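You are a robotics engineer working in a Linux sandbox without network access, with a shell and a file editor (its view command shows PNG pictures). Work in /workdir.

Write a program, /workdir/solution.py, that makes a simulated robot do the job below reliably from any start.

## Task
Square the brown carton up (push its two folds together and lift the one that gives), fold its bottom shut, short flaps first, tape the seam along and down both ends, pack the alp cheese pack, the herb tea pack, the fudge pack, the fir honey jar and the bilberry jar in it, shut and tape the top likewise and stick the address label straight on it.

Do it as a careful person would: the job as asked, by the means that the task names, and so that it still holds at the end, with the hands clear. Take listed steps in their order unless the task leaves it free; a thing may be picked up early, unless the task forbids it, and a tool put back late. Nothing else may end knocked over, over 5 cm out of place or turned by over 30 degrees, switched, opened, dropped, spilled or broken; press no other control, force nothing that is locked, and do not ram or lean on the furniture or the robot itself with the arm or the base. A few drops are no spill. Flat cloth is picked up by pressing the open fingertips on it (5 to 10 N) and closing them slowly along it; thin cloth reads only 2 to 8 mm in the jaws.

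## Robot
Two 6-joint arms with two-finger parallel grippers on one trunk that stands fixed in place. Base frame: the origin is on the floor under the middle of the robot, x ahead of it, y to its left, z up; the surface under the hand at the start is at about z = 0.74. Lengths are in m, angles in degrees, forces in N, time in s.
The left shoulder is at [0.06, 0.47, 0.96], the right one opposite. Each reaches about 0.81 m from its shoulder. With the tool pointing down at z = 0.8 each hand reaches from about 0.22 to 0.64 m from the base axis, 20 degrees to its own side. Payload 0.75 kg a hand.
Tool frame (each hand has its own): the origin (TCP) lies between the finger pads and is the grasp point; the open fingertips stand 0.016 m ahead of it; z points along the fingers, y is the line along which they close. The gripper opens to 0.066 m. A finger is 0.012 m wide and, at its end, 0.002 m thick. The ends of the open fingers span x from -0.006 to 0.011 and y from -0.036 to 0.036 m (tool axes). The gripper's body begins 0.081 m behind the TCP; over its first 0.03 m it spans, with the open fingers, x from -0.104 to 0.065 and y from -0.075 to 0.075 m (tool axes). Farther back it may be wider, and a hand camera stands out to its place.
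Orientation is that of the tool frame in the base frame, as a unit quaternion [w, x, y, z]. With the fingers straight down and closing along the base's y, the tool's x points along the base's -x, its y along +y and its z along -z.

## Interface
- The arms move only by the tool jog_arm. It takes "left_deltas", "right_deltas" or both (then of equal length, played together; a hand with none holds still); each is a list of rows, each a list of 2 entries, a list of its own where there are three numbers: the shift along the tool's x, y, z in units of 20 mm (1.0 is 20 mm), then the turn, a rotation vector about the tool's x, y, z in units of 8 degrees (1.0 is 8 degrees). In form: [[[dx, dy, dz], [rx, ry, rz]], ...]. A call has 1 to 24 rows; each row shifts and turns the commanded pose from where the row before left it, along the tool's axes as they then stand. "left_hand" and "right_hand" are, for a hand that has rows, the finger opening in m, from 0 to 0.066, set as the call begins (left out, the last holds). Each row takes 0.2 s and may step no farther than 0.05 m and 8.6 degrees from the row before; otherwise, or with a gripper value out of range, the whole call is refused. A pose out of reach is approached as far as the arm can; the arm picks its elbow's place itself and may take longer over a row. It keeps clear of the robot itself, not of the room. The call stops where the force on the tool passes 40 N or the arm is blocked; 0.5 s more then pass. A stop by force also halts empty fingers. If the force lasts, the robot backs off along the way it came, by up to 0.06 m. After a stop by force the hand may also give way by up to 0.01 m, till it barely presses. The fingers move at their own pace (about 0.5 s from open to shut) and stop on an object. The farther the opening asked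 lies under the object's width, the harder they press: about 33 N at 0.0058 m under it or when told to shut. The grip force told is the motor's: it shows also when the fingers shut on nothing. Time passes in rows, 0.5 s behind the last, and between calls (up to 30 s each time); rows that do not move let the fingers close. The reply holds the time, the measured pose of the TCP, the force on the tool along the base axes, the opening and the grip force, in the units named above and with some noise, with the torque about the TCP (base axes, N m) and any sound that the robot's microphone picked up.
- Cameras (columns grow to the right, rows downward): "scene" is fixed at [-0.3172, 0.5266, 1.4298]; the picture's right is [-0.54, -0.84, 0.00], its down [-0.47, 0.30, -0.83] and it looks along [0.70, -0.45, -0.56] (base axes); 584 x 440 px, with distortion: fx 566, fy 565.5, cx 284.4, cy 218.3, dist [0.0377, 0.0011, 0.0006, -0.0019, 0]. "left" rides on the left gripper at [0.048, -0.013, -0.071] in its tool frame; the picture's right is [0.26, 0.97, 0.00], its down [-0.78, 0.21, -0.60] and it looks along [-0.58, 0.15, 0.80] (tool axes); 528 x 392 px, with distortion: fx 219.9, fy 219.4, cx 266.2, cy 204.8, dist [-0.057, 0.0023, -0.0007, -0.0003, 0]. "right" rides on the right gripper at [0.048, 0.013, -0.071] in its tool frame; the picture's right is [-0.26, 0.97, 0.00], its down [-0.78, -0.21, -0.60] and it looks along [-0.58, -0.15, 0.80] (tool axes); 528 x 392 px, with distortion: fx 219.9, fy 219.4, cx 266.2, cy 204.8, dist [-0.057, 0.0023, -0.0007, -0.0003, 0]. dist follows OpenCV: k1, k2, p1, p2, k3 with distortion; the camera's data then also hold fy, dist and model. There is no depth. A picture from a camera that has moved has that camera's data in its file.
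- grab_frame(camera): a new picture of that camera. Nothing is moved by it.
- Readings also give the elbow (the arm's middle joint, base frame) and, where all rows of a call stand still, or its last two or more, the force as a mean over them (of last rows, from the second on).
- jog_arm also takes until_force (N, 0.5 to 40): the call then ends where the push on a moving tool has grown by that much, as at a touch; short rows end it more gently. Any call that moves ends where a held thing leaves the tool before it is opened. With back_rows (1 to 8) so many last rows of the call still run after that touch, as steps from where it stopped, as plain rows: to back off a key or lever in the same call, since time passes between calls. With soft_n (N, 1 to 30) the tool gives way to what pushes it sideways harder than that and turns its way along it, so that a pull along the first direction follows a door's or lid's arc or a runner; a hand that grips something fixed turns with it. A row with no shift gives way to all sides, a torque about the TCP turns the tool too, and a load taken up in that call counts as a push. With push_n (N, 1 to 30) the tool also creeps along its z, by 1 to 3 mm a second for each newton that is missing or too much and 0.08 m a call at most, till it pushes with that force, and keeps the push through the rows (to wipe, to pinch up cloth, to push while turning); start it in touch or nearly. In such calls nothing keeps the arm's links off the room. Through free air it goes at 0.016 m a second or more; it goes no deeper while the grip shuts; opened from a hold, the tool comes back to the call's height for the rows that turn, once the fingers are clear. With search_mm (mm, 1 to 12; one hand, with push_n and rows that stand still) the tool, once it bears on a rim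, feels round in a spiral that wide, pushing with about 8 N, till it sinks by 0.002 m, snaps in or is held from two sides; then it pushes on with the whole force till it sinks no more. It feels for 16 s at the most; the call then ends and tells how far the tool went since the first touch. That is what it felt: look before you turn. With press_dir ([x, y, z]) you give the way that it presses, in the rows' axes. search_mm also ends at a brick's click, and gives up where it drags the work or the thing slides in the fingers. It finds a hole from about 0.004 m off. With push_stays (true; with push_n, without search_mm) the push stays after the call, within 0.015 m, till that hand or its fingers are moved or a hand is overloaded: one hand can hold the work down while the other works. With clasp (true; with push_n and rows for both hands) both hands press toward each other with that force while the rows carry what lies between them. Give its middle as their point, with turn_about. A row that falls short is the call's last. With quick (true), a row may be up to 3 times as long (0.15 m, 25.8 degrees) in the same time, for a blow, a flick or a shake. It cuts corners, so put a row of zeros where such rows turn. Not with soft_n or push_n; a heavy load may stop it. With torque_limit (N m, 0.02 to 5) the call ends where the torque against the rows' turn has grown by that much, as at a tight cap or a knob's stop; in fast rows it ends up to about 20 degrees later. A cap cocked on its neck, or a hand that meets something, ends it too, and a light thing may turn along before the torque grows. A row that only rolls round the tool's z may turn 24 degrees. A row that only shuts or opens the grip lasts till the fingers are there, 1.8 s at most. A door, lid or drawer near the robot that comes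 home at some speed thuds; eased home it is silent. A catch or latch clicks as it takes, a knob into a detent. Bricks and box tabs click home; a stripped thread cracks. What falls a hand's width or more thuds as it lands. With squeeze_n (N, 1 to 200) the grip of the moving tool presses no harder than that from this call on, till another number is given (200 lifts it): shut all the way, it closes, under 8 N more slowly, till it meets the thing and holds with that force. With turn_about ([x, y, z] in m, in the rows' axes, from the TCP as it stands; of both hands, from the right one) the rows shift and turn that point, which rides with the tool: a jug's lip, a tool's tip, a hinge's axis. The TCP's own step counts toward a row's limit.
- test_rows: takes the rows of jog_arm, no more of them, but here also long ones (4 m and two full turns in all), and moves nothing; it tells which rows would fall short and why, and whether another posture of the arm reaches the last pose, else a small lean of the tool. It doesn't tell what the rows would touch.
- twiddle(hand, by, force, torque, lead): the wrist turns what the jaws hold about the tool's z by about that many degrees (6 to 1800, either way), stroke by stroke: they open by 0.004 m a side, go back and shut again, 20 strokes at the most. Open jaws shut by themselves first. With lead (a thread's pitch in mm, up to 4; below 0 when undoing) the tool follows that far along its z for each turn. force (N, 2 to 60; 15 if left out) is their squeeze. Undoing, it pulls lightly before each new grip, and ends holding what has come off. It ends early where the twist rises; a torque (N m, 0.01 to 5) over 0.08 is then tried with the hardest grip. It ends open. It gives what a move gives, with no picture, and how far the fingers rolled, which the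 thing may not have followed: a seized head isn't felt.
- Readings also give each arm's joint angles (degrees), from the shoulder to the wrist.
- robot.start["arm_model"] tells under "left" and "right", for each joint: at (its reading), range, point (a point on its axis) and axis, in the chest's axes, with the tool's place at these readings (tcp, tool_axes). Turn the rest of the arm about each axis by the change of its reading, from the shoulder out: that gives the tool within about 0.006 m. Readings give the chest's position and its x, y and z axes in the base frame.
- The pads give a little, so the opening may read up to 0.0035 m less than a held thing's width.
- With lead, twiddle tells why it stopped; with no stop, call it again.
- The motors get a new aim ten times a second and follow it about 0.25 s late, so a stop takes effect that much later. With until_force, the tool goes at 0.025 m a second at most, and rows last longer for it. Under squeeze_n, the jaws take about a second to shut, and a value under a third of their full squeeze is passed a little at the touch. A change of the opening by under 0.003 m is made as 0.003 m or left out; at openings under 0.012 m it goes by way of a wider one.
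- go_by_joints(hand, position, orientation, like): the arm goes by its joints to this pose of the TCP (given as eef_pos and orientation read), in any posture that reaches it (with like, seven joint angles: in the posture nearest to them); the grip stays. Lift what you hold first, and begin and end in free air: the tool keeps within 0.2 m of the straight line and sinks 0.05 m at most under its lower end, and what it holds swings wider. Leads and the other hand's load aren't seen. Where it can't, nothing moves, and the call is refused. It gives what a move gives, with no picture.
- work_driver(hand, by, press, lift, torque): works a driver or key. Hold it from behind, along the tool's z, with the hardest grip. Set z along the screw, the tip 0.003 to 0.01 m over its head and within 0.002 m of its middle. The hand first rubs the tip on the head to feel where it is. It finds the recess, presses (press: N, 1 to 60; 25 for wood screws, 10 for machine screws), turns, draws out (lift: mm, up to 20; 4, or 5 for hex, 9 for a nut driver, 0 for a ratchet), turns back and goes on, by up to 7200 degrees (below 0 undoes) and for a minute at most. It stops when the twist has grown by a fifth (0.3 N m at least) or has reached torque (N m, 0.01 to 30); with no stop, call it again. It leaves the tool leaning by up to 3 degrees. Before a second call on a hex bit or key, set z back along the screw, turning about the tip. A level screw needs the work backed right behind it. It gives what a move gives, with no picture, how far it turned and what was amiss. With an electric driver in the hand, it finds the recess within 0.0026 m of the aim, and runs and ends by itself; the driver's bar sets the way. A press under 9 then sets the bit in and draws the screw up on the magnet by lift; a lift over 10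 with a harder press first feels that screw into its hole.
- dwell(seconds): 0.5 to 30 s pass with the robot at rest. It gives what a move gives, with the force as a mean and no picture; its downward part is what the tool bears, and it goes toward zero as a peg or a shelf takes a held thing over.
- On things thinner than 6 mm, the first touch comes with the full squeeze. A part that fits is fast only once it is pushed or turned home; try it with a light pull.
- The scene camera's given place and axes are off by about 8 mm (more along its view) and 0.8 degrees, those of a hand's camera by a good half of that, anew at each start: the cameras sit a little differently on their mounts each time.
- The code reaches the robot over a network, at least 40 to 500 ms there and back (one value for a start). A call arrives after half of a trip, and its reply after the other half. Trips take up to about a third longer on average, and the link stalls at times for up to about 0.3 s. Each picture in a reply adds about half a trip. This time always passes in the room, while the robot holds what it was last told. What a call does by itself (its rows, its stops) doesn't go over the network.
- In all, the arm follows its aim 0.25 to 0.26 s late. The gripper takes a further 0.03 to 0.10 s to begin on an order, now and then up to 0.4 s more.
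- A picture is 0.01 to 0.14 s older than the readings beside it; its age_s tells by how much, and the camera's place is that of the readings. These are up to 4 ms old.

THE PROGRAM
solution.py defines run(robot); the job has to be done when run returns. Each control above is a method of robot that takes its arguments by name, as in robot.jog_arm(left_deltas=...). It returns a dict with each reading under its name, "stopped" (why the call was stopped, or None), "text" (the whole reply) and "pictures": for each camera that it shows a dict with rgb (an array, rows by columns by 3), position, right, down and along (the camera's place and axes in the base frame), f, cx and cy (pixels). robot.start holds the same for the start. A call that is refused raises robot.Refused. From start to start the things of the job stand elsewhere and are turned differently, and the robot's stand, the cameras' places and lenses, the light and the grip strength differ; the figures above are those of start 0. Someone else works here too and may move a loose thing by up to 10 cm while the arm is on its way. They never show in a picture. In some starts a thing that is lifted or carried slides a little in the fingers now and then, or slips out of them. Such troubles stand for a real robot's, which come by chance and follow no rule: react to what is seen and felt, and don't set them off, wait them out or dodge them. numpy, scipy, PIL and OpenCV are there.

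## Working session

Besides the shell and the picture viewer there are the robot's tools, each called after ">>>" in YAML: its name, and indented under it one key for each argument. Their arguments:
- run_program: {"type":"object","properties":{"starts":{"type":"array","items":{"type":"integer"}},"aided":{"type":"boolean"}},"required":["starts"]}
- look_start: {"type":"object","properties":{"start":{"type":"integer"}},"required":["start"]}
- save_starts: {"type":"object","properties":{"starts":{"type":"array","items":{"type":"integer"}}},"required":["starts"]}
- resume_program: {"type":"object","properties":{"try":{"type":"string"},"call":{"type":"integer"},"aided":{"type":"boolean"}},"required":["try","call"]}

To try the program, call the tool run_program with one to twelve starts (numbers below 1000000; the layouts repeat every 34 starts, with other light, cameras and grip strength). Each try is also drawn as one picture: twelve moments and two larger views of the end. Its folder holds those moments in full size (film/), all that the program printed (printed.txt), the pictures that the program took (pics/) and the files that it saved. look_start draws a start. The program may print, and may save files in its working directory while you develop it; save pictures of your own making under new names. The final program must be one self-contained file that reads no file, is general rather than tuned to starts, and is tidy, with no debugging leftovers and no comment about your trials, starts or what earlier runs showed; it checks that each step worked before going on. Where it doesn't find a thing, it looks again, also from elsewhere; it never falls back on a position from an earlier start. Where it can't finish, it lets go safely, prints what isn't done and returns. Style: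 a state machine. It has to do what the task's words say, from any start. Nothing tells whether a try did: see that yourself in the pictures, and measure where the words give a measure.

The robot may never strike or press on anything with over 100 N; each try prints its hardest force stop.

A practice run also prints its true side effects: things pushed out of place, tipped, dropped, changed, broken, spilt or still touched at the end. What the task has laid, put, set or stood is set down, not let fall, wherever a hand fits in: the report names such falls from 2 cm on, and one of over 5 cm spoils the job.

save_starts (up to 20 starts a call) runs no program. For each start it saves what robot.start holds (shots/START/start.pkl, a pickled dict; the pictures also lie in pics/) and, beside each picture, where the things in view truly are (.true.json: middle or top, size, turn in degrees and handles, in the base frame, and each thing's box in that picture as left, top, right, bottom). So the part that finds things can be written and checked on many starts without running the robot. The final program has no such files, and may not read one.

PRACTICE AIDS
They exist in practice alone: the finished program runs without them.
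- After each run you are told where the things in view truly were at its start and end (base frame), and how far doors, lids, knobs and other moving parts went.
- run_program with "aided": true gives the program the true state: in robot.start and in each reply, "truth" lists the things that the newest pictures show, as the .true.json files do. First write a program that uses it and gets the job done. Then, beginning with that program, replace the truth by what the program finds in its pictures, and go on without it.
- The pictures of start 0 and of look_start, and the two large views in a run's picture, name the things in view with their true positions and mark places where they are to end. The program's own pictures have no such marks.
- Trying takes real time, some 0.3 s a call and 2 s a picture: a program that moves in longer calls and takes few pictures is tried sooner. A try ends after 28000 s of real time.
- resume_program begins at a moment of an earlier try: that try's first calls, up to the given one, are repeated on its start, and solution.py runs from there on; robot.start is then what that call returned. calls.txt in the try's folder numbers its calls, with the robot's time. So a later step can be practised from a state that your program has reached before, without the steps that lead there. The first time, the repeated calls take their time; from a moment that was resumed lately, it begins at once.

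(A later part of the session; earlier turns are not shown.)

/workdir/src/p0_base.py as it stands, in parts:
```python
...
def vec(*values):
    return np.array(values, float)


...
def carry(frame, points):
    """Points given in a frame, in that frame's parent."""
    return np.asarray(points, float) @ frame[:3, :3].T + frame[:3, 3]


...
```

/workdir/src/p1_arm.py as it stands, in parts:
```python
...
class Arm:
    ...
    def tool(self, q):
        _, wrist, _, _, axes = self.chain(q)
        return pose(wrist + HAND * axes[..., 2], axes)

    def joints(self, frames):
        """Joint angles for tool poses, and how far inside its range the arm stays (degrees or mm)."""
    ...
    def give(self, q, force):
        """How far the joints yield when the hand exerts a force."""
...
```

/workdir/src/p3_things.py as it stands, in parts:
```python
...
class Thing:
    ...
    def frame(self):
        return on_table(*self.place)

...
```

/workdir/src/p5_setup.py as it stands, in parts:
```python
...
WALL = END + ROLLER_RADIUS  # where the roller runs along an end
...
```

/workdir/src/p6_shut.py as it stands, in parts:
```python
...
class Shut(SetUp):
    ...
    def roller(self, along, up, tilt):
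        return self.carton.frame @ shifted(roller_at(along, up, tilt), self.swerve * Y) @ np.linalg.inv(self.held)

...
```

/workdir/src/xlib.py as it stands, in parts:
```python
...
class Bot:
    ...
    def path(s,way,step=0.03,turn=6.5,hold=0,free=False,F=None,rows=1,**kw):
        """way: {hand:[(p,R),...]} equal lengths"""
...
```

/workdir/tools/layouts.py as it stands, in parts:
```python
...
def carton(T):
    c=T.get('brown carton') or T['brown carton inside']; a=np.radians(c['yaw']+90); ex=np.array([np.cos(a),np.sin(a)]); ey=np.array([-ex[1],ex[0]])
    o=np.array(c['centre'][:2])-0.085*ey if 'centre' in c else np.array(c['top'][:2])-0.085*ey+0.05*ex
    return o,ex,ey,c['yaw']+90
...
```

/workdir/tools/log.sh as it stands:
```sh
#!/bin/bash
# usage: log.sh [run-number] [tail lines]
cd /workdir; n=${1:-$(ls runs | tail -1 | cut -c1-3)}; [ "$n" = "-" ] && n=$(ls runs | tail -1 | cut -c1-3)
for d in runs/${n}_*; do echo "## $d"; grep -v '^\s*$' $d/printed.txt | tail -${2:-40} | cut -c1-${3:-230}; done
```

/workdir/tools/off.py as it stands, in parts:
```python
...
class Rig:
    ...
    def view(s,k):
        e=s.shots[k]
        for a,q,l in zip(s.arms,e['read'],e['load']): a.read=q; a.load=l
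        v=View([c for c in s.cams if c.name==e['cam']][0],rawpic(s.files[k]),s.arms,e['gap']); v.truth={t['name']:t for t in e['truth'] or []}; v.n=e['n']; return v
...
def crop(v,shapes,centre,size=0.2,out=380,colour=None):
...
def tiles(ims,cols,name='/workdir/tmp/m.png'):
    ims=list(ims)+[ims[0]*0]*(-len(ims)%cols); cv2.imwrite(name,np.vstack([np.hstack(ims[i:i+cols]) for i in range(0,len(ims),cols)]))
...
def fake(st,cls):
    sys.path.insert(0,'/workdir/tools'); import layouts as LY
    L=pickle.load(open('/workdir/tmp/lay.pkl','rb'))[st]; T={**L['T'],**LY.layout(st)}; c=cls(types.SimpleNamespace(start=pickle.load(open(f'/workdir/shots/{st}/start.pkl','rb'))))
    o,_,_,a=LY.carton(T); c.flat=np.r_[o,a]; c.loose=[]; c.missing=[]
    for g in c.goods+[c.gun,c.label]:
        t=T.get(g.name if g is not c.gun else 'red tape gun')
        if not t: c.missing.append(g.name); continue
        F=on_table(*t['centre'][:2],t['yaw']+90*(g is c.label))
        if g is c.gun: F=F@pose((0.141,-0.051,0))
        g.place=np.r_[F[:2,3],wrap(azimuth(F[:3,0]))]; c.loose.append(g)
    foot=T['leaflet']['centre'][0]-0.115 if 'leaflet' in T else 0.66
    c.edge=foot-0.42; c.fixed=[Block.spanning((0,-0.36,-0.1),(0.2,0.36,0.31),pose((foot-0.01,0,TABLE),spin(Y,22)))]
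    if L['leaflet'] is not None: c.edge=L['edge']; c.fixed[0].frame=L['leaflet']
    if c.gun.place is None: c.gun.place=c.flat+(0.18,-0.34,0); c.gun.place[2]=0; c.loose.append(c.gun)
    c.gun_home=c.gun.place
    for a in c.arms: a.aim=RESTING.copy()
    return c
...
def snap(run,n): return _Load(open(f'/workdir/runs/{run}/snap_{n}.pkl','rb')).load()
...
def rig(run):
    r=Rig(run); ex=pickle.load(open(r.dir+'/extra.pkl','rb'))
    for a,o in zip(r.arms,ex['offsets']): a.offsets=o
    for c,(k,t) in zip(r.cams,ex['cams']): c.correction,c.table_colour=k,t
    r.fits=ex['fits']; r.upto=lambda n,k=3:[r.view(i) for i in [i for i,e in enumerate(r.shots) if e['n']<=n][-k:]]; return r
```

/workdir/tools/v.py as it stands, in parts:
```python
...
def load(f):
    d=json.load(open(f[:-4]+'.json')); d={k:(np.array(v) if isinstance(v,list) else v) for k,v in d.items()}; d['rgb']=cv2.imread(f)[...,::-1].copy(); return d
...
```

>>> resume_program:
  try: "066_start4"
  call: 508
  aided: true

```text
start 4: the program ran to its end; ended at 1085 s after 185 calls; force stops 0; side effects: none; picture: runs/067_start4/film.png
truly, at the start (base frame, m): brown carton middle [0.271, 0.074, 0.742], turned -78.0 degrees; alp cheese pack middle [0.249, 0.256, 0.761], turned 179.0 degrees; brown carton inside top [0.222, 0.064, 0.828], turned -78.0 degrees; herb tea pack middle [0.317, 0.451, 0.762], turned -71.0 degrees; fudge pack middle [0.364, 0.299, 0.756], turned -11.0 degrees; fir honey jar middle [0.474, 0.462, 0.764], turned -168.0 degrees; bilberry jar middle [0.515, 0.333, 0.764], turned -174.0 degrees; address label middle [0.265, -0.484, 0.815], turned -121.0 degrees; brown carton back top flap middle [0.402, -0.072, 0.752], turned to 0.0 degrees (shut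 90.0, open 0.0); brown carton back wall middle [0.305, -0.092, 0.752], turned to 178.0 degrees (shut 90.0, open 0.0); brown carton front top flap middle [0.368, 0.095, 0.742], turned to 0.0 degrees (shut 90.0, open 0.0); brown carton left top flap middle [0.357, 0.128, 0.749], turned to 0.0 degrees (shut 90.0, open 0.0); brown carton left wall middle [0.264, 0.109, 0.749], turned to 2.0 degrees (shut 90.0, open 0.0); brown carton back bottom flap middle [0.209, -0.112, 0.752], turned to 0.0 degrees (shut 90.0, open 0.0); brown carton left bottom flap middle [0.171, 0.089, 0.749], turned to 0.0 degrees (shut 90.0, open 0.0); leaflet middle [0.702, 0.076, 0.873], turned -95.0 degrees
truly, at the end (base frame, m): brown carton middle [0.442, 0.042, 0.797], turned -29.0 degrees; address label middle [0.383, -0.066, 0.855], turned 61.0 degrees; label feeder middle [0.287, -0.499, 0.777], turned -120.0 degrees; red tape gun middle [0.49, -0.318, 0.769], turned 3.0 degrees; brown carton back wall middle [0.36, -0.111, 0.797], turned to 90.6 degrees (shut 90.0, open 0.0); brown carton back top flap middle [0.381, -0.073, 0.853], turned to 90.0 degrees (shut 90.0, open 0.0); brown carton right top flap middle [0.47, -0.072, 0.849], turned to 89.7 degrees (shut 90.0, open 0.0); brown carton right wall middle [0.508, -0.093, 0.797], turned to 89.4 degrees (shut 90.0, open 0.0); brown carton left top flap middle [0.333, 0.004, 0.849], turned to 89.7 degrees (shut 90.0, open 0.0); brown carton front top flap middle [0.422, 0.005, 0.853], turned to 89.7 degrees (shut 90.0, open 0.0); brown carton left wall middle [0.294, 0.024, 0.797], turned to 89.4 degrees (shut 90.0, open 0.0); brown carton back bottom flap middle [0.381, -0.073, 0.742], turned to 90.0 degrees (shut 90.0, open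 0.0)
truly, parts that move: brown carton back top flap turns from 90 (shut) to 0 (open) degrees: 0 at the start, -46.2 to 90.3 on the way, 90 at the end; brown carton back wall turns from 90 (shut) to 0 (open) degrees: 178 at the start, 90.5 to 178 on the way, 90.6 at the end; brown carton front top flap turns from 90 (shut) to 0 (open) degrees: 0 at the start, -48.4 to 90.3 on the way, 89.7 at the end; brown carton left top flap turns from 90 (shut) to 0 (open) degrees: 0 at the start, -47.4 to 127.1 on the way, 89.7 at the end; brown carton left wall turns from 90 (shut) to 0 (open) degrees: 2 at the start, 2 to 89.5 on the way, 89.4 at the end; brown carton back bottom flap turns from 90 (shut) to 0 (open) degrees: 0 at the start, 0 to 90.1 on the way, 90 at the end; brown carton left bottom flap turns from 90 (shut) to 0 (open) degrees: 0 at the start, 0 to 89.8 on the way, 89.7 at the end; brown carton right top flap turns from 90 (shut) to 0 (open) degrees: -42.6 at the start, -55.9 to 126.2 on the way, 89.7 at the end
```

```bash
cd /workdir; bash tools/log.sh - 90 240
```

```text
## runs/067_start4
[508 789s] tuck
[512 791s] box [0.364 -0.005 0.798] az 150 sh 90 [77 -47 75 -43] sup 0.91 | true [0.358 -0.009 0.797] az 149 up 1.00 bT-46 bW91 fT-45 lB90 lT74 lW89 rT73 rW89
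[512 791s] dict_values([(-0.024, 0.35, 180), (0, 0.65, -0.2, 0)]) 0.97
[516 795s] confirm carton [-0 0] 0.83 295
[521 801s] wedge [0.358 -0.009 0.797] az 149 up 1.00 bB90 bW91 fB90 fT-46 lT106 rB90 rT101 rW89
[525 805s] confirm carton [-0.001 -0.001] 0.88 350
[530 816s] held [0.358 -0.009 0.797] az 149 up 1.00 bB90 bT89 bW91 fB90 fT-48 lT108 rB90 rT103 rW89 [array([-1., 3., -7]), array([1., 0., -3])]
[533 822s] tuck
[537 825s] box [0.363 -0.007 0.798] az 150 sh 90 [89 49 89 -43] sup 0.93 | true [0.358 -0.009 0.797] az 149 up 1.00 bB90 bT47 bW91 fT-45 lB90 lT87 lW89 rT88 rW89
[537 825s] fold_long_flaps
[541 826s] box [0.363 -0.007 0.798] az 150 sh 90 [90 49 89 -43] sup 0.90 | true [0.358 -0.009 0.797] az 149 up 1.00 bB90 bT47 bW91 fT-45 lB90 lT87 lW89 rT88 rW89
[541 826s] dict_values([(0, 0.35, 0.3, 135), (0, 0.35, -0.2, 315)]) 1.07
[545 834s] confirm carton [-0 0.001] 0.89 400
[550 845s] held [0.358 -0.01 0.797] az 149 up 1.00 bT90 bW91 fT90 lT90 lW89 rT90 rW89 [array([4., 4., -0]), array([-2., -2., -1])]
[556 851s] box [0.364 -0.007 0.798] az 149 sh 90 [90 52 90 51] sup 0.94 | true [0.358 -0.01 0.797] az 149 up 1.00 bB90 bT51 bW91 fT50 lT88 lW89 rB90 rT88
[556 851s] fetch_gun
[559 854s] thing tape gun [0.625 -0.362 2.385] [0.7 0.87] ([0.47, -0.317, 0.769], 3.0)
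[564 861s] confirm tape gun [0.001 -0.001] 0.82 470
[570 877s] tape
[577 885s] box [0.364 -0.005 0.798] az 149 sh 91 [90 52 90 51] sup 0.92 | true [0.358 -0.01 0.797] az 149 up 1.00 bB90 bT51 bW91 fT50 lT88 lW89 rB90 rT88 rW89
[577 885s] gun [48.578 -0.001 -0.001 -0 -0 -0 -0.311 -0.016 0.118] 0.74 288 true [-181 -1 -7] own [-179 -0 -14] axis [0.02 1 -0.03] box [358 -10 797] 149 up 1.000 [50, 51] F [2 4 -5] [5 -4 -2]
[584 895s] [-0.148 -0.06 -3 ] true [-148 2 -54] own [-147 0 -59] axis [0.01 1 -0 ] box [358 -10 797] 149 up 1.000 [90, 90] F [-1 -0 -2] [-7 5 18] []
[588 899s] [-0.136 -0.06 -3 ] true [-138 7 -65] own [-133 7 -69] axis [0.01 1 0.01] box [358 -10 797] 149 up 1.000 [90, 90] F [-7 -7 -4] [-6 6 18] rip ['rip']
[590 902s] [-0.136 0 0 ] true [-137 -1 -5] own [-132 -1 -9] axis [0.01 1 0 ] box [358 -10 797] 149 up 1.000 [90, 90] F [-4 -0 -8] [-7 4 17] snap, rip ['snap, rip']
[592 905s] [-0.136 0.016 2 ] true [-140 -2 11] own [-135 -3 7] axis [-0.01 1 -0 ] box [358 -10 797] 149 up 1.000 [90, 90] F [-2 -1 -7] [-7 5 16] []
[595 908s] [-0.122 0.016 4 ] true [-125 1 21] own [-122 -0 16] axis [-0 1 -0.01] box [358 -10 797] 149 up 1.000 [90, 90] F [-3 -8 -2] [-7 4 16] []
[597 910s] [-0.118 0.012 5 ] true [-136 18 1] own [-132 18 -4] axis [-0.02 1 0.04] box [358 -10 797] 149 up 1.000 [90, 90] F [-5 -4 -1] [-6 4 18] rip ['rip']
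[599 912s] [-0.085 0.012 8 ] true [-133 13 -7] own [-114 14 -13] axis [-0.03 1 0.07] box [358 -10 797] 149 up 1.000 [90, 90] F [-8 -4 -5] [-3 3 17] []
[601 915s] [-0.045 0.012 8 ] true [-132 14 -3] own [-93 13 -17] axis [-0.05 0.99 0.11] box [358 -10 797] 149 up 1.000 [90, 90] F [-13 -8 -4] [-1 2 20] []
[610 935s] [0.02 0.012 20 ] true [-56 52 15] own [13 0 -2] axis [0.1 0.97 0.21] box [321 21 797] 152 up 1.000 [90, 90] F [-2 6 1] [2 -1 15] []
[612 939s] [0.07 0.012 32 ] true [2 48 15] own [66 -0 -6] axis [0.15 0.97 0.18] box [321 21 797] 152 up 1.000 [90, 90] F [-4 6 -1] [3 -2 17] snap ['snap']
[614 943s] [0.12 0.012 48 ] true [59 45 15] own [118 -3 -11] axis [0.19 0.97 0.13] box [321 21 797] 152 up 1.000 [90, 90] F [-5 6 -1] [2 -2 17] []
[616 948s] [0.138 -0.002 63 ] true [88 50 15] own [128 -3 7] axis [0.21 0.97 0.12] box [321 21 797] 152 up 1.000 [90, 90] F [-7 8 -4] [3 -2 17] []
[618 950s] [0.136 -0.01 63 ] true [70 56 16] own [111 3 4] axis [0.21 0.97 0.15] box [321 21 797] 152 up 1.000 [90, 90] F [8 -9 -3] [3 -2 17] []
[620 952s] [0.136 -0.035 63 ] true [65 57 15] own [107 -1 -5] axis [0.23 0.96 0.16] box [321 21 797] 152 up 1.000 [90, 90] F [-0 1 2] [2 -1 17] []
[622 954s] [0.136 -0.06 63 ] true [58 62 13] own [105 -1 -23] axis [0.26 0.95 0.17] box [321 21 797] 152 up 1.000 [90, 90] F [1 -2 4] [2 -1 18] []
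[624 958s] [0.176 -0.01 40 ] true [111 79 15] own [161 0 -14] axis [0.26 0.92 0.29] box [321 21 797] 152 up 1.000 [90, 90] F [3 -4 -4] [2 -2 16] []
[626 962s] [0.126 0.08 20 ] true [77 39 76] own [124 -6 70] axis [0.08 0.99 0.15] box [321 21 797] 152 up 1.000 [90, 90] F [1 -4 -5] [1 -2 17] []
[627 964s] return_gun
[633 984s] check_tape
[637 988s] box [0.333 0.02 0.798] az 152 sh 94 [88 89 89 90] sup 0.67 | true [0.321 0.021 0.797] az 151 up 1.00 bT90 bW91 fT90 lT90 lW89 rT90 rW89
[643 995s] peel_label
[647 1002s] thing address label [0.267 -0.483 -31.259] [0.87 0.86] ([0.265, -0.484, 0.815], -121.0)
[647 1002s] pinch (-65, 35, 0)
[652 1009s] confirm address label [-0 0.001] 0.69 126
[660 1022s] label [-222 466 85] yaw -13 {'size': [0.076, 0.114, 0.0], 'tilt': 48, 'foot_top_z': [0.897, 0.985]} []
[660 1022s] stick_label
[663 1025s] box [0.324 0.024 0.798] az 151 sh 92 [88 89 89 90] sup 0.81 | true [0.321 0.021 0.797] az 151 up 1.00 bT90 bW91 fT90 lT90 lW89 rT90
[668 1037s] above [1 44 72] yaw -5 {'size': [0.076, 0.114, 0.0], 'tilt': 36, 'foot_top_z': [0.895, 0.962]} []
[671 1037s] confirm carton [0.001 0.001] 0.63 378
[674 1041s] down [2 37 6] yaw -1 {'size': [0.076, 0.114, 0.0], 'tilt': 0, 'foot_top_z': [0.855, 0.869]} []
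[680 1055s] free [1 37 -2] yaw -1 {'size': [0.076, 0.114, 0.0], 'tilt': 0, 'foot_top_z': [0.855, 0.856]} []
[681 1057s] rub_label
[692 1082s] end [1 36 -1] yaw -0 {'size': [0.076, 0.114, 0.0], 'tilt': 0, 'foot_top_z': [0.855, 0.856]} []
[692 1082s] rest
[693 1085s] end
calls 693 real 641s cpu 12s
```

View /workdir/runs/067_start4/film.png

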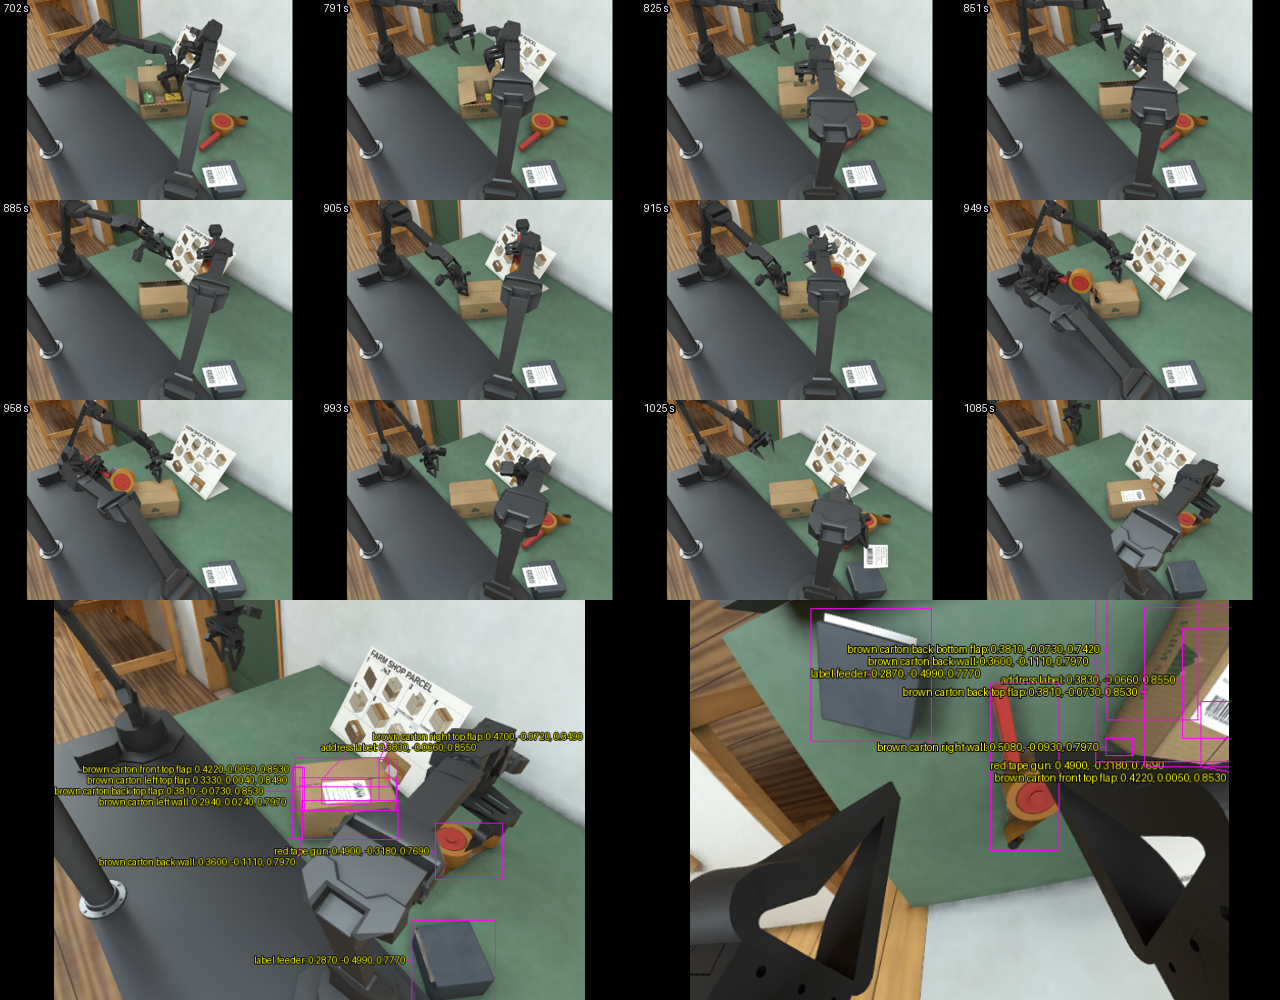

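```bash
cd /workdir; bash tools/log.sh 062 60 200 | cut -c1-200; python3 - <<'E'
import sys; sys.path.insert(0,'/workdir/tools')
from off import *
r=rig('067_start4'); ims=[]
for k,e in enumerate(r.shots):
    if 635<=e['n']<=643 or e['n'] in (590,597,601): 
        v=r.view(k); ims.append(crop(v,[],vec(0.34,0.01,0.83),0.2,400)); cv2.putText(ims[-1],f"{e['n']} {e['cam']}",(5,15),0,0.5,(0,255,255))
tiles(ims[:9],3)
E
```

```text
## runs/062_start4
[164 273s] tape
[167 276s] thing tape gun [0.622 -0.362 2.868] [0.78 0.8 ] ([0.465, -0.32, 0.769], 3.0)
[171 281s] confirm tape gun [-0 -0] 0.56 575
[185 308s] box [0.344 -0.057 0.882] az 148 sh 91 [90 54 90 56] sup 0.82 | true [0.34 -0.061 0.881] az 147 up -1.00 bB53 bW89 fB53 lB89 lW91 rB88 rW91
[185 308s] gun [50.836 -0.004 0.001 -0 -0 0 -0.319 -0.137 -0.133] 0.66 262 true [-180 -17 -13] own [-178 5 -22] axis [0 0.99 -0.11] box [340 -61 881] 147 up 1.000 [53, 53] F [1 3 -5] [-7 2 2]
[192 320s] [-0.148 -0.05 -3 ] true [-149 -0 -42] own [-148 -0 -48] axis [0.01 1 -0.03] box [341 -60 881] 148 up 1.000 [90, 90] F [0 -0 -2] [-6 4 24] []
[196 324s] [-0.136 -0.05 -3 ] true [-136 6 -51] own [-134 4 -57] axis [0.03 1 -0.01] box [341 -59 881] 148 up 1.000 [90, 90] F [-7 -6 -2] [-5 3 26] rip ['rip']
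[198 327s] [-0.136 -0.002 0 ] true [-138 3 -6] own [-132 1 -11] axis [0.03 1 -0.01] box [341 -59 882] 148 up 1.000 [90, 90] F [-4 1 -7] [-3 2 25] rip ['rip']
[200 331s] [-0.124 0.012 6 ] true [-137 10 0] own [-131 8 -6] axis [-0 1 0.02] box [341 -59 882] 148 up 1.000 [90, 90] F [-5 -7 -1] [-4 1 25] []
[202 333s] [-0.085 0.012 8 ] true [-134 9 2] own [-116 8 -5] axis [-0.01 1 0.03] box [340 -59 882] 148 up 1.000 [90, 90] F [-9 -7 0] [-1 1 26] []
[204 336s] [-0.045 0.012 8 ] true [-51 -1 16] own [-49 -5 9] axis [0 1 -0] box [339 -59 881] 148 up 1.000 [90, 90] F [-1 -1 1] [1 -0 22] rip ['rip']
[210 350s] [0.02 0.012 20 ] true [13 -3 17] own [15 -5 8] axis [0.01 1 -0.01] box [337 -60 881] 148 up 1.000 [90, 90] F [-2 5 1] [-1 -1 20] rip, rip, rip ['rip, rip, rip']
[212 354s] [0.07 0.012 32 ] true [63 -0 15] own [66 -4 7] axis [0.01 1 -0.02] box [337 -60 881] 147 up 1.000 [90, 90] F [-5 4 2] [-0 -1 20] rip, rip, rip ['rip, rip, rip']
[214 358s] [0.12 0.012 48 ] true [116 -1 16] own [120 -6 4] axis [0.02 1 -0.04] box [337 -60 881] 147 up 1.000 [90, 90] F [-7 5 -0] [0 -1 20] rip, rip ['rip, rip']
[217 364s] [0.138 0 66 ] true [140 6 -0] own [138 0 -8] axis [-0 1 -0.01] box [337 -60 881] 147 up 1.000 [90, 90] F [1 -2 -2] [0 -1 21] []
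[219 366s] [0.136 -0.01 66 ] true [141 7 -15] own [136 2 -19] axis [-0.01 1 -0 ] box [337 -60 881] 148 up 1.000 [90, 90] F [11 -5 -4] [-2 -1 19] rip ['rip']
[221 368s] [0.136 -0.035 66 ] true [141 8 -39] own [133 1 -40] axis [-0.01 1 -0.01] box [337 -60 881] 147 up 1.000 [90, 90] F [7 -0 -2] [-2 -2 19] rip ['rip']
[223 370s] [0.136 -0.06 66 ] true [140 6 -61] own [133 -0 -62] axis [-0 1 -0.01] box [337 -60 881] 147 up 1.000 [90, 90] F [7 0 -1] [-1 -1 20] []
[223 370s] mark
[223 370s] end
[225 372s] [0.136 -0.06 58 ] true [140 8 -70] own [132 2 -71] axis [-0 1 0.01] box [337 -60 881] 147 up 1.000 [90, 90] F [12 -5 -5] [-0 -1 20] []
[227 374s] [0.136 -0.06 50 ] true [138 7 -69] own [131 1 -72] axis [-0 1 0.02] box [337 -60 881] 148 up 1.000 [90, 90] F [12 -6 -3] [-1 -0 19] []
[229 376s] [0.136 -0.06 42 ] true [138 8 -67] own [129 2 -70] axis [-0.01 1 0.01] box [337 -60 881] 147 up 1.000 [90, 90] F [11 -7 -3] [-0 0 19] []
[231 379s] [0.136 -0.06 34 ] true [144 9 -61] own [137 0 -65] axis [-0.01 1 0.01] box [338 -60 881] 147 up 1.000 [90, 90] F [13 -6 -1] [-1 -0 18] []
[233 380s] [0.146 -0.06 40 ] true [152 3 -63] own [144 -4 -67] axis [0.01 1 -0.01] box [337 -60 881] 147 up 1.000 [90, 90] F [-5 5 -5] [-1 -1 18] []
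[235 382s] [0.166 -0.06 45 ] true [174 4 -64] own [165 -4 -67] axis [0 1 -0.01] box [337 -60 881] 147 up 1.000 [90, 90] F [-6 5 -6] [-1 -0 18] []
[237 384s] [0.186 -0.06 45 ] true [194 6 -66] own [185 -2 -68] axis [0 1 -0.01] box [337 -60 881] 147 up 1.000 [90, 90] F [-7 6 -6] [1 0 20] []
[239 385s] [0.206 -0.05 45 ] true [213 6 -57] own [205 -0 -60] axis [0 1 -0.02] box [337 -60 881] 148 up 1.000 [90, 90] F [-8 7 -6] [0 0 20] []
EXC Trouble("the right arm can't follow its way") [('roll', 1736), ('move', 410)]
calls 239 real 180s cpu 2s
```

View /workdir/tmp/m.png

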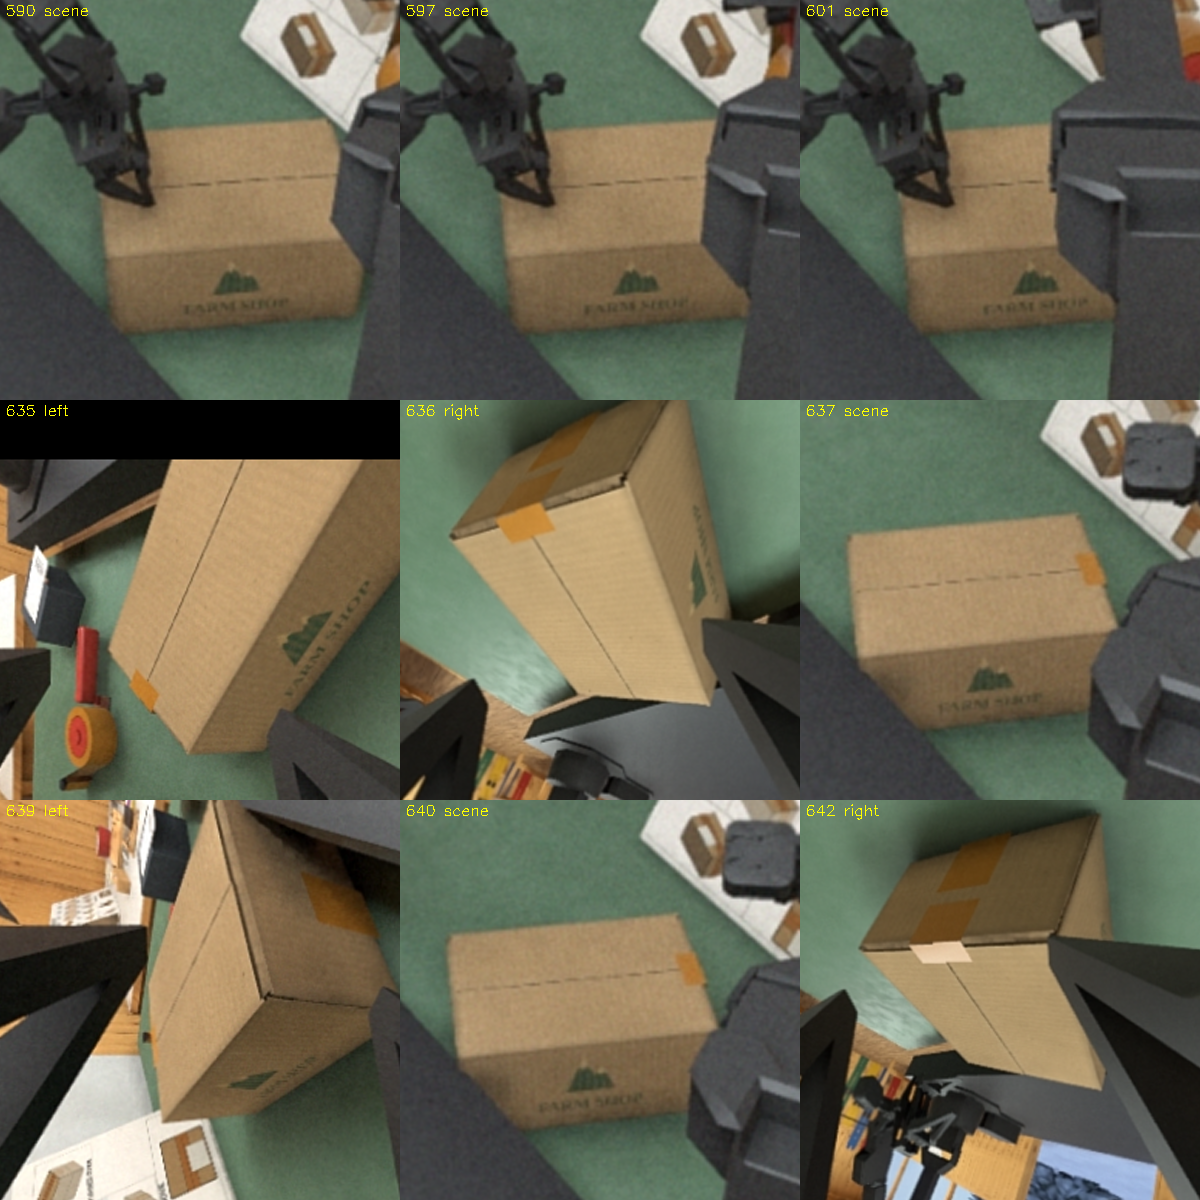

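```bash
cd /workdir; python3 - <<'E'
import sys; sys.path.insert(0,'/workdir/tools')
from off import *
L=pickle.load(open('runs/067_start4/log.pkl','rb'))
for e in L:
    if e['n']>=681:
        T={t['name']:t for t in e['truth'] or []}; print(e['n'],round(e['t']),np.round(e['left']['pos'],3),np.round(e['left']['F']),[T[k]['centre'] for k in ('brown carton back wall','address label') if k in T])
j=snap('067_start4',570); r=j.right; A=j.carton.frame[:3,:3]
for st in (-WALL,-0.06,-3),(-0.11,0.012,5),(0,0.012,20),(0.12,0.012,48),(WALL,-0.03,63):
    q=r.joints(j.roller(*st))[0]; p0=carry(r.tool(q),r.push_point)
    print(st,q.round(),[((carry(r.tool(q+r.give(q,A@f)),r.push_point)-p0)@A*1000).round(1) for f in np.eye(3)])
E
```

```text
681 1057 [0.268 0.038 0.921] [ 3. -4. -1.] [[0.281, -0.051, 0.797], [0.303, -0.007, 0.855]]
682 1061 [0.268 0.038 0.921] [ 2. -2. -1.] [[0.281, -0.051, 0.797], [0.303, -0.007, 0.855]]
683 1063 [ 0.3   -0.004  0.94 ] [-4.  4. -0.] [[0.281, -0.051, 0.797], [0.303, -0.007, 0.855]]
684 1065 [ 0.299 -0.007  0.878] [ 1. -1.  2.] [[0.281, -0.051, 0.797], [0.303, -0.007, 0.855]]
685 1067 [ 0.297 -0.005  0.87 ] [-1.  1. 14.] [[0.281, -0.051, 0.797], [0.303, -0.007, 0.855]]
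686 1072 [0.25  0.005 0.871] [ 2. -7.  4.] [[0.282, -0.071, 0.797], [0.303, -0.026, 0.855]]
687 1076 [ 0.342 -0.008  0.87 ] [-9.  7. 10.] [[0.36, -0.111, 0.797], [0.383, -0.066, 0.855]]
688 1078 [0.34  0.017 0.915] [ 3. -5. -0.] [[0.36, -0.111, 0.797], [0.383, -0.066, 0.855]]
689 1082 [0.311 0.08  0.997] [ 4. -4. -1.] [[0.36, -0.111, 0.797], [0.383, -0.066, 0.855]]
693 1085 [0.327 0.394 1.042] [ 4. -0.  1.] [[0.36, -0.111, 0.797], [0.383, -0.066, 0.855]]
(-0.1355, -0.06, -3) [ 33.  25.  78.  29.  43. -41.] [array([ 7.2,  0.2, -0. ]), array([ 0.2,  3.3, -2.2]), array([-0. , -2.2,  3.3])]
(-0.11, 0.012, 5) [ 41.  17.  75.  12.  46. -25.] [array([ 6.9, -0.3, -0.3]), array([-0.3,  3.5, -2.2]), array([-0.3, -2.2,  3.5])]
(0, 0.012, 20) [ 68.  14.  82. -29.  46.  14.] [array([ 6.6, -1.4, -0.5]), array([-1.4,  3.5, -2. ]), array([-0.5, -2. ,  3.4])]
(0.12, 0.012, 48) [ 97.  40.  56. -61.  76.  29.] [array([ 5.5, -1.2, -1.9]), array([-1.2,  2.8, -0.7]), array([-1.9, -0.7,  4.1])]
(0.1355, -0.03, 63) [103.  59.  40. -71.  85.  27.] [array([ 4.2, -1.1, -1.8]), array([-1.1,  2.8, -0.2]), array([-1.8, -0.2,  5. ])]
```

```bash
cd /workdir; ls; wc -l src/*.py; cat tools/mk.sh; cat exp/j.py; cat exp/r.py; cat src/dev.py
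```

```text
exp
pics
runs
shots
solution.py
src
start0
tmp
tools
   108 src/dev.py
   115 src/p0_base.py
   370 src/p1_arm.py
   328 src/p2_eye.py
   238 src/p3_things.py
   234 src/p4_cell.py
   355 src/p5_setup.py
   222 src/p6_shut.py
   254 src/p7_pack.py
    84 src/p8_label.py
    73 src/p9_job.py
   241 src/xlib.py
  2622 total
#!/bin/bash
cd /workdir; cat src/p[0-9]_*.py src/dev.py exp/$1.py > solution.py; python3 -m pyflakes solution.py 2>/dev/null | grep -v -e 'imported but unused' -e 'redefinition' | head; python3 -c "import ast;ast.parse(open('solution.py').read())"
def main(robot): drive(robot)
def main(robot): drive(robot,('066_start4',508),state='tuck')

# ================================================================ development wrapper
import pickle, time, traceback, io, os
np.set_printoptions(precision=3, suppress=True, linewidth=200)
class Tap:
    def __init__(s, robot):
        s.robot, s.start, s.Refused, s.n, s.truth, s.shots, s.last, s.fresh = robot, robot.start, robot.Refused, 0, {}, [], robot.start, []
        s.keep(robot.start)
    def keep(s, r):
        if 'truth' in r: s.fresh = r['truth']
        for t in r.get('truth') or []: s.truth[t['name']] = dict(t, n=s.n)
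        if 'left_eef_pos' in r: s.last = r
    def __getattr__(s, name):
        f = getattr(s.robot, name)
        def call(**k):
            r = f(**k); s.n += 1; s.keep(r)
            if 'left_eef_pos' in r: LOG.append(dict(n=s.n, t=r['time'], truth=r.get('truth'), stopped=r['stopped'], heard=r.get('heard'), text=r['text'][:600] if any('reach' in x for x in r) else '', **{h: dict(pos=r[h+'_eef_pos'], quat=r[h+'_orientation'], q=r[h+'_joint angles'], F=r[h+'_contact_force'], gap=r[h+'_finger_gap'], aim=a.aim.copy(), off=a.offsets.copy(), push=a.push.copy()) for h, a in zip(('left','right'), BODY[0].arms)}))
            if r.get('heard') and VERBOSE: print('      heard', s.n, r['heard'])
            if name == 'grab_frame':
                b = BODY[0]
                s.shots.append(dict(n=s.n, cam=k['camera'], truth=r.get('truth'), read=[a.read.copy() for a in b.arms], gap=[b.opening(a) for a in b.arms], load=[a.load for a in b.arms], offsets=[a.offsets.copy() for a in b.arms]))
            return r
        return call
class Dump(pickle.Pickler):
    def persistent_id(s, o):
        if isinstance(o, Tap): return 'tap'
        if isinstance(o, type) and globals().get(o.__name__) is o and o.__module__ == Tap.__module__: return o.__name__
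class Load(pickle.Unpickler):
    def persistent_load(s, name): return TAP[0] if name == 'tap' else globals()[name]
TAP, BODY, LOG, VERBOSE = [], [], [], False
_init = Body.__init__
def _body(s, robot): BODY[:] = [s]; _init(s, robot)
Body.__init__ = _body
def run(robot):
    TAP[:] = [Tap(robot)]; t0 = time.time()
    try: main(TAP[0])
    except Exception as e: print('EXC', repr(e)[:300], [(f.name, f.lineno) for f in traceback.extract_tb(e.__traceback__)][2:])
    pickle.dump(TAP[0].shots, open('shots.pkl', 'wb')); pickle.dump(LOG, open('log.pkl', 'wb')); print(f'calls {TAP[0].n} real {time.time()-t0:.0f}s cpu {time.process_time():.0f}s'); print(' ' * 6000)

def say(*a): print(f'[{TAP[0].n} {BODY[0].reply["time"]:.0f}s]',' '.join(' '.join(map(str,a)).split()).replace('[ ','[').replace('. ',' ').replace('.]',']'))
def wall(): return ([t['now'] for t in TAP[0].fresh if t['name'] in('brown carton left wall','brown carton right wall')]+[None])[0]
def true_box():
    T={t['name'][13:]:t for t in TAP[0].fresh or [] if t['name'].startswith('brown carton')}
    V={'back bottom flap':(-.056,0,.08675),'front bottom flap':(-.056,0,-.08675),'back top flap':(.056,0,.08675),'front top flap':(.056,0,-.08675),
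       'left bottom flap':(-.052,.12175,0),'right bottom flap':(-.052,-.12175,0),'left top flap':(.052,.12175,0),'right top flap':(.052,-.12175,0)}
    a=[(V[k],T[k]['pivot']) for k in V if k in T]
    if len(a)<3: return 'unseen'
    m=np.array([x[0] for x in a]); w=np.array([x[1] for x in a]); R=Rotation.align_vectors(w-w.mean(0),m-m.mean(0))[0].as_matrix(); c=w.mean(0)-R@m.mean(0)
    ax=[t['axis'] for k,t in T.items() if k[:4] in('back','fron') and 'flap' in k]
    return f"{c} az {wrap(azimuth(vec(*ax[0]))-90,180)+90 if ax else 0:.0f} up {R[2,0]:.2f} "+' '.join(f"{k[0]}{k.split()[1][0].upper()}{t['now']:.0f}" for k,t in sorted(T.items()) if 'now' in t and abs(t['now'])>1.5)
_found=Carton.found
def found(s,views,*a):
    c,r=_found(s,views,*a); say('  box',c.frame[:3,3],f'az {wrap(azimuth(c.frame[:3,0])-90,180)+90:.0f} sh {c.shear:.0f}',c.upper.round(),f'sup {r.support:.2f}','| true',true_box())
    FITS.append(dict(n=TAP[0].n,k=len(views),frame=c.frame,shear=c.shear,upper=c.upper.copy(),lower=c.lower,before=(s.frame,s.shear,s.upper.copy()),args=a)); return c,r
Carton.found=found; FITS=[]
_find=Thing.find
def find(s,views,*a):
    ok=_find(s,views,*a); t=TAP[0].truth.get(s.name if 'gun' not in s.name else 'red tape gun')
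    if len(views)<10 or not ok: say('  thing',s.name,ok and s.place,ok and np.round(s.last,2),t and (t['centre'],t.get('yaw')))
    return ok
Thing.find=find
def drive(robot,resume=None,until='done',state=None,fix=None):
    if resume:
        robot.n=resume[1]; job=Load(open(f'/workdir/runs/{resume[0]}/snap_{resume[1]}.pkl','rb')).load(); BODY[:]=[job.body]
        for a in job.arms:
            for k,v in Arm(a.name).__dict__.items(): a.__dict__.setdefault(k,v)
        if state: job.state=state
        if fix: fix(job)
    else: job=Job(robot)
    try:
        while job.state not in(until,'done'):
            Dump(open(f'snap_{robot.n}.pkl','wb')).dump(job); say(job.state); job.step()
        Dump(open(f'snap_{robot.n}.pkl','wb')).dump(job); say('end')
    finally:
        pickle.dump(dict(fits=FITS,offsets=[a.offsets for a in job.arms],cams=[(c.correction,c.table_colour) for c in job.cameras.values()]),open('extra.pkl','wb'))
    return job
def true_carton(job):
    T={t['name'][13:]:t for t in TAP[0].fresh or [] if t['name'].startswith('brown carton')}
    V={'back bottom flap':(-.056,0,.08675),'front bottom flap':(-.056,0,-.08675),'back top flap':(.056,0,.08675),'front top flap':(.056,0,-.08675),
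       'left bottom flap':(-.052,.12175,0),'right bottom flap':(-.052,-.12175,0),'left top flap':(.052,.12175,0),'right top flap':(.052,-.12175,0)}
    P={'':(0,0,-.08675),'back wall':(0,0,.08675),'left wall':(0,.12175,0),'right wall':(0,-.12175,0)}
    a=[(V[k],T[k]['pivot']) for k in V if k in T]+[(P[k],T[k]['centre']) for k in P if k in T]
    if len(a)<3: return None
    m=np.array([x[0] for x in a]); w=np.array([x[1] for x in a]); R=Rotation.align_vectors(w-w.mean(0),m-m.mean(0))[0].as_matrix(); c=w.mean(0)-R@m.mean(0)
    x=R[:,1]*np.sign(R[:,1]@job.carton.frame[:3,0]); z=R[:,0]*np.sign(R[:,0]@job.carton.frame[:3,2])
    return pose(c,np.column_stack([x,np.cross(z,x),z]))
def true_gun_frame(job):
    t=[t for t in TAP[0].fresh or [] if t['name']=='red tape gun']
    if not t: return None
    t=t[0]; c=vec(*t['centre']); v=c-vec(*t['handles'][0]); y=-job.right.where[:3,1]
    R=Rotation.align_vectors([unit(v),y],[unit(vec(0.094,0.0163,0)),Y],weights=[10,1])[0].as_matrix()
    return pose(c-R@vec(-0.141,0.051,0.029),R)
def true_gun(job):
    G,C=true_gun_frame(job),true_carton(job)
    if G is None or C is None: return 'unseen'
    b=within(job.carton.frame,carry(job.right.where@job.held,ROLLER))-TOP*Z
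    fl=[round(t['now']) for t in TAP[0].fresh if 'flap' in t['name'] and t['name'][13:17] in('back','fron') and ('top' if job.upright else 'bottom') in t['name']]
    return f"true {((within(C,carry(G,ROLLER))-TOP*Z)*1000).round()} own {(b*1000).round()} axis {(C[:3,:3].T@G[:3,2]).round(2)} box {(C[:3,3]*1000).round()} {azimuth(C[:3,0]):.0f} up {C[2,2]:.3f} {fl} F {(job.body.force(job.right)@C[:3,:3]).round()} {(job.body.force(job.left)@C[:3,:3]).round()} {job.body.reply.get('heard') or ''}"
def mark(job): Dump(open(f'snap_{TAP[0].n}.pkl','wb')).dump(job); say('mark')
def true_thing(job, thing):
    t=[t for t in (job.snap('left','right','scene') and 0 or TAP[0].truth.values()) if t['name']==thing.name and t['n']>TAP[0].n-3]; C=true_carton(job)
    if not t or C is None: return 'unseen'
    return f"{(within(C,vec(*t[0]['centre']))*1000).round()} yaw {wrap(t[0].get('yaw',0)-azimuth(C[:3,0]),180):.0f} box {(C[:3,3]*1000).round()} {azimuth(C[:3,0]):.0f} { {k:v for k,v in t[0].items() if k not in ('name','box','centre','yaw','n','size')} }"
def true_label(job):
    t=[t for t in TAP[0].fresh or [] if t['name']=='address label']; C=true_carton(job)
    if C is None: C=job.carton.frame
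    if not t: return 'unseen'
    return f"{((within(C,vec(*t[0]['centre']))-TOP*Z)*1000).round()} yaw {wrap(t[0].get('yaw',0)+90-azimuth(C[:3,0]),180):.0f} { {k:v for k,v in t[0].items() if k not in ('name','box','centre','yaw','n')} } {job.body.sounds[-3:]}"
```

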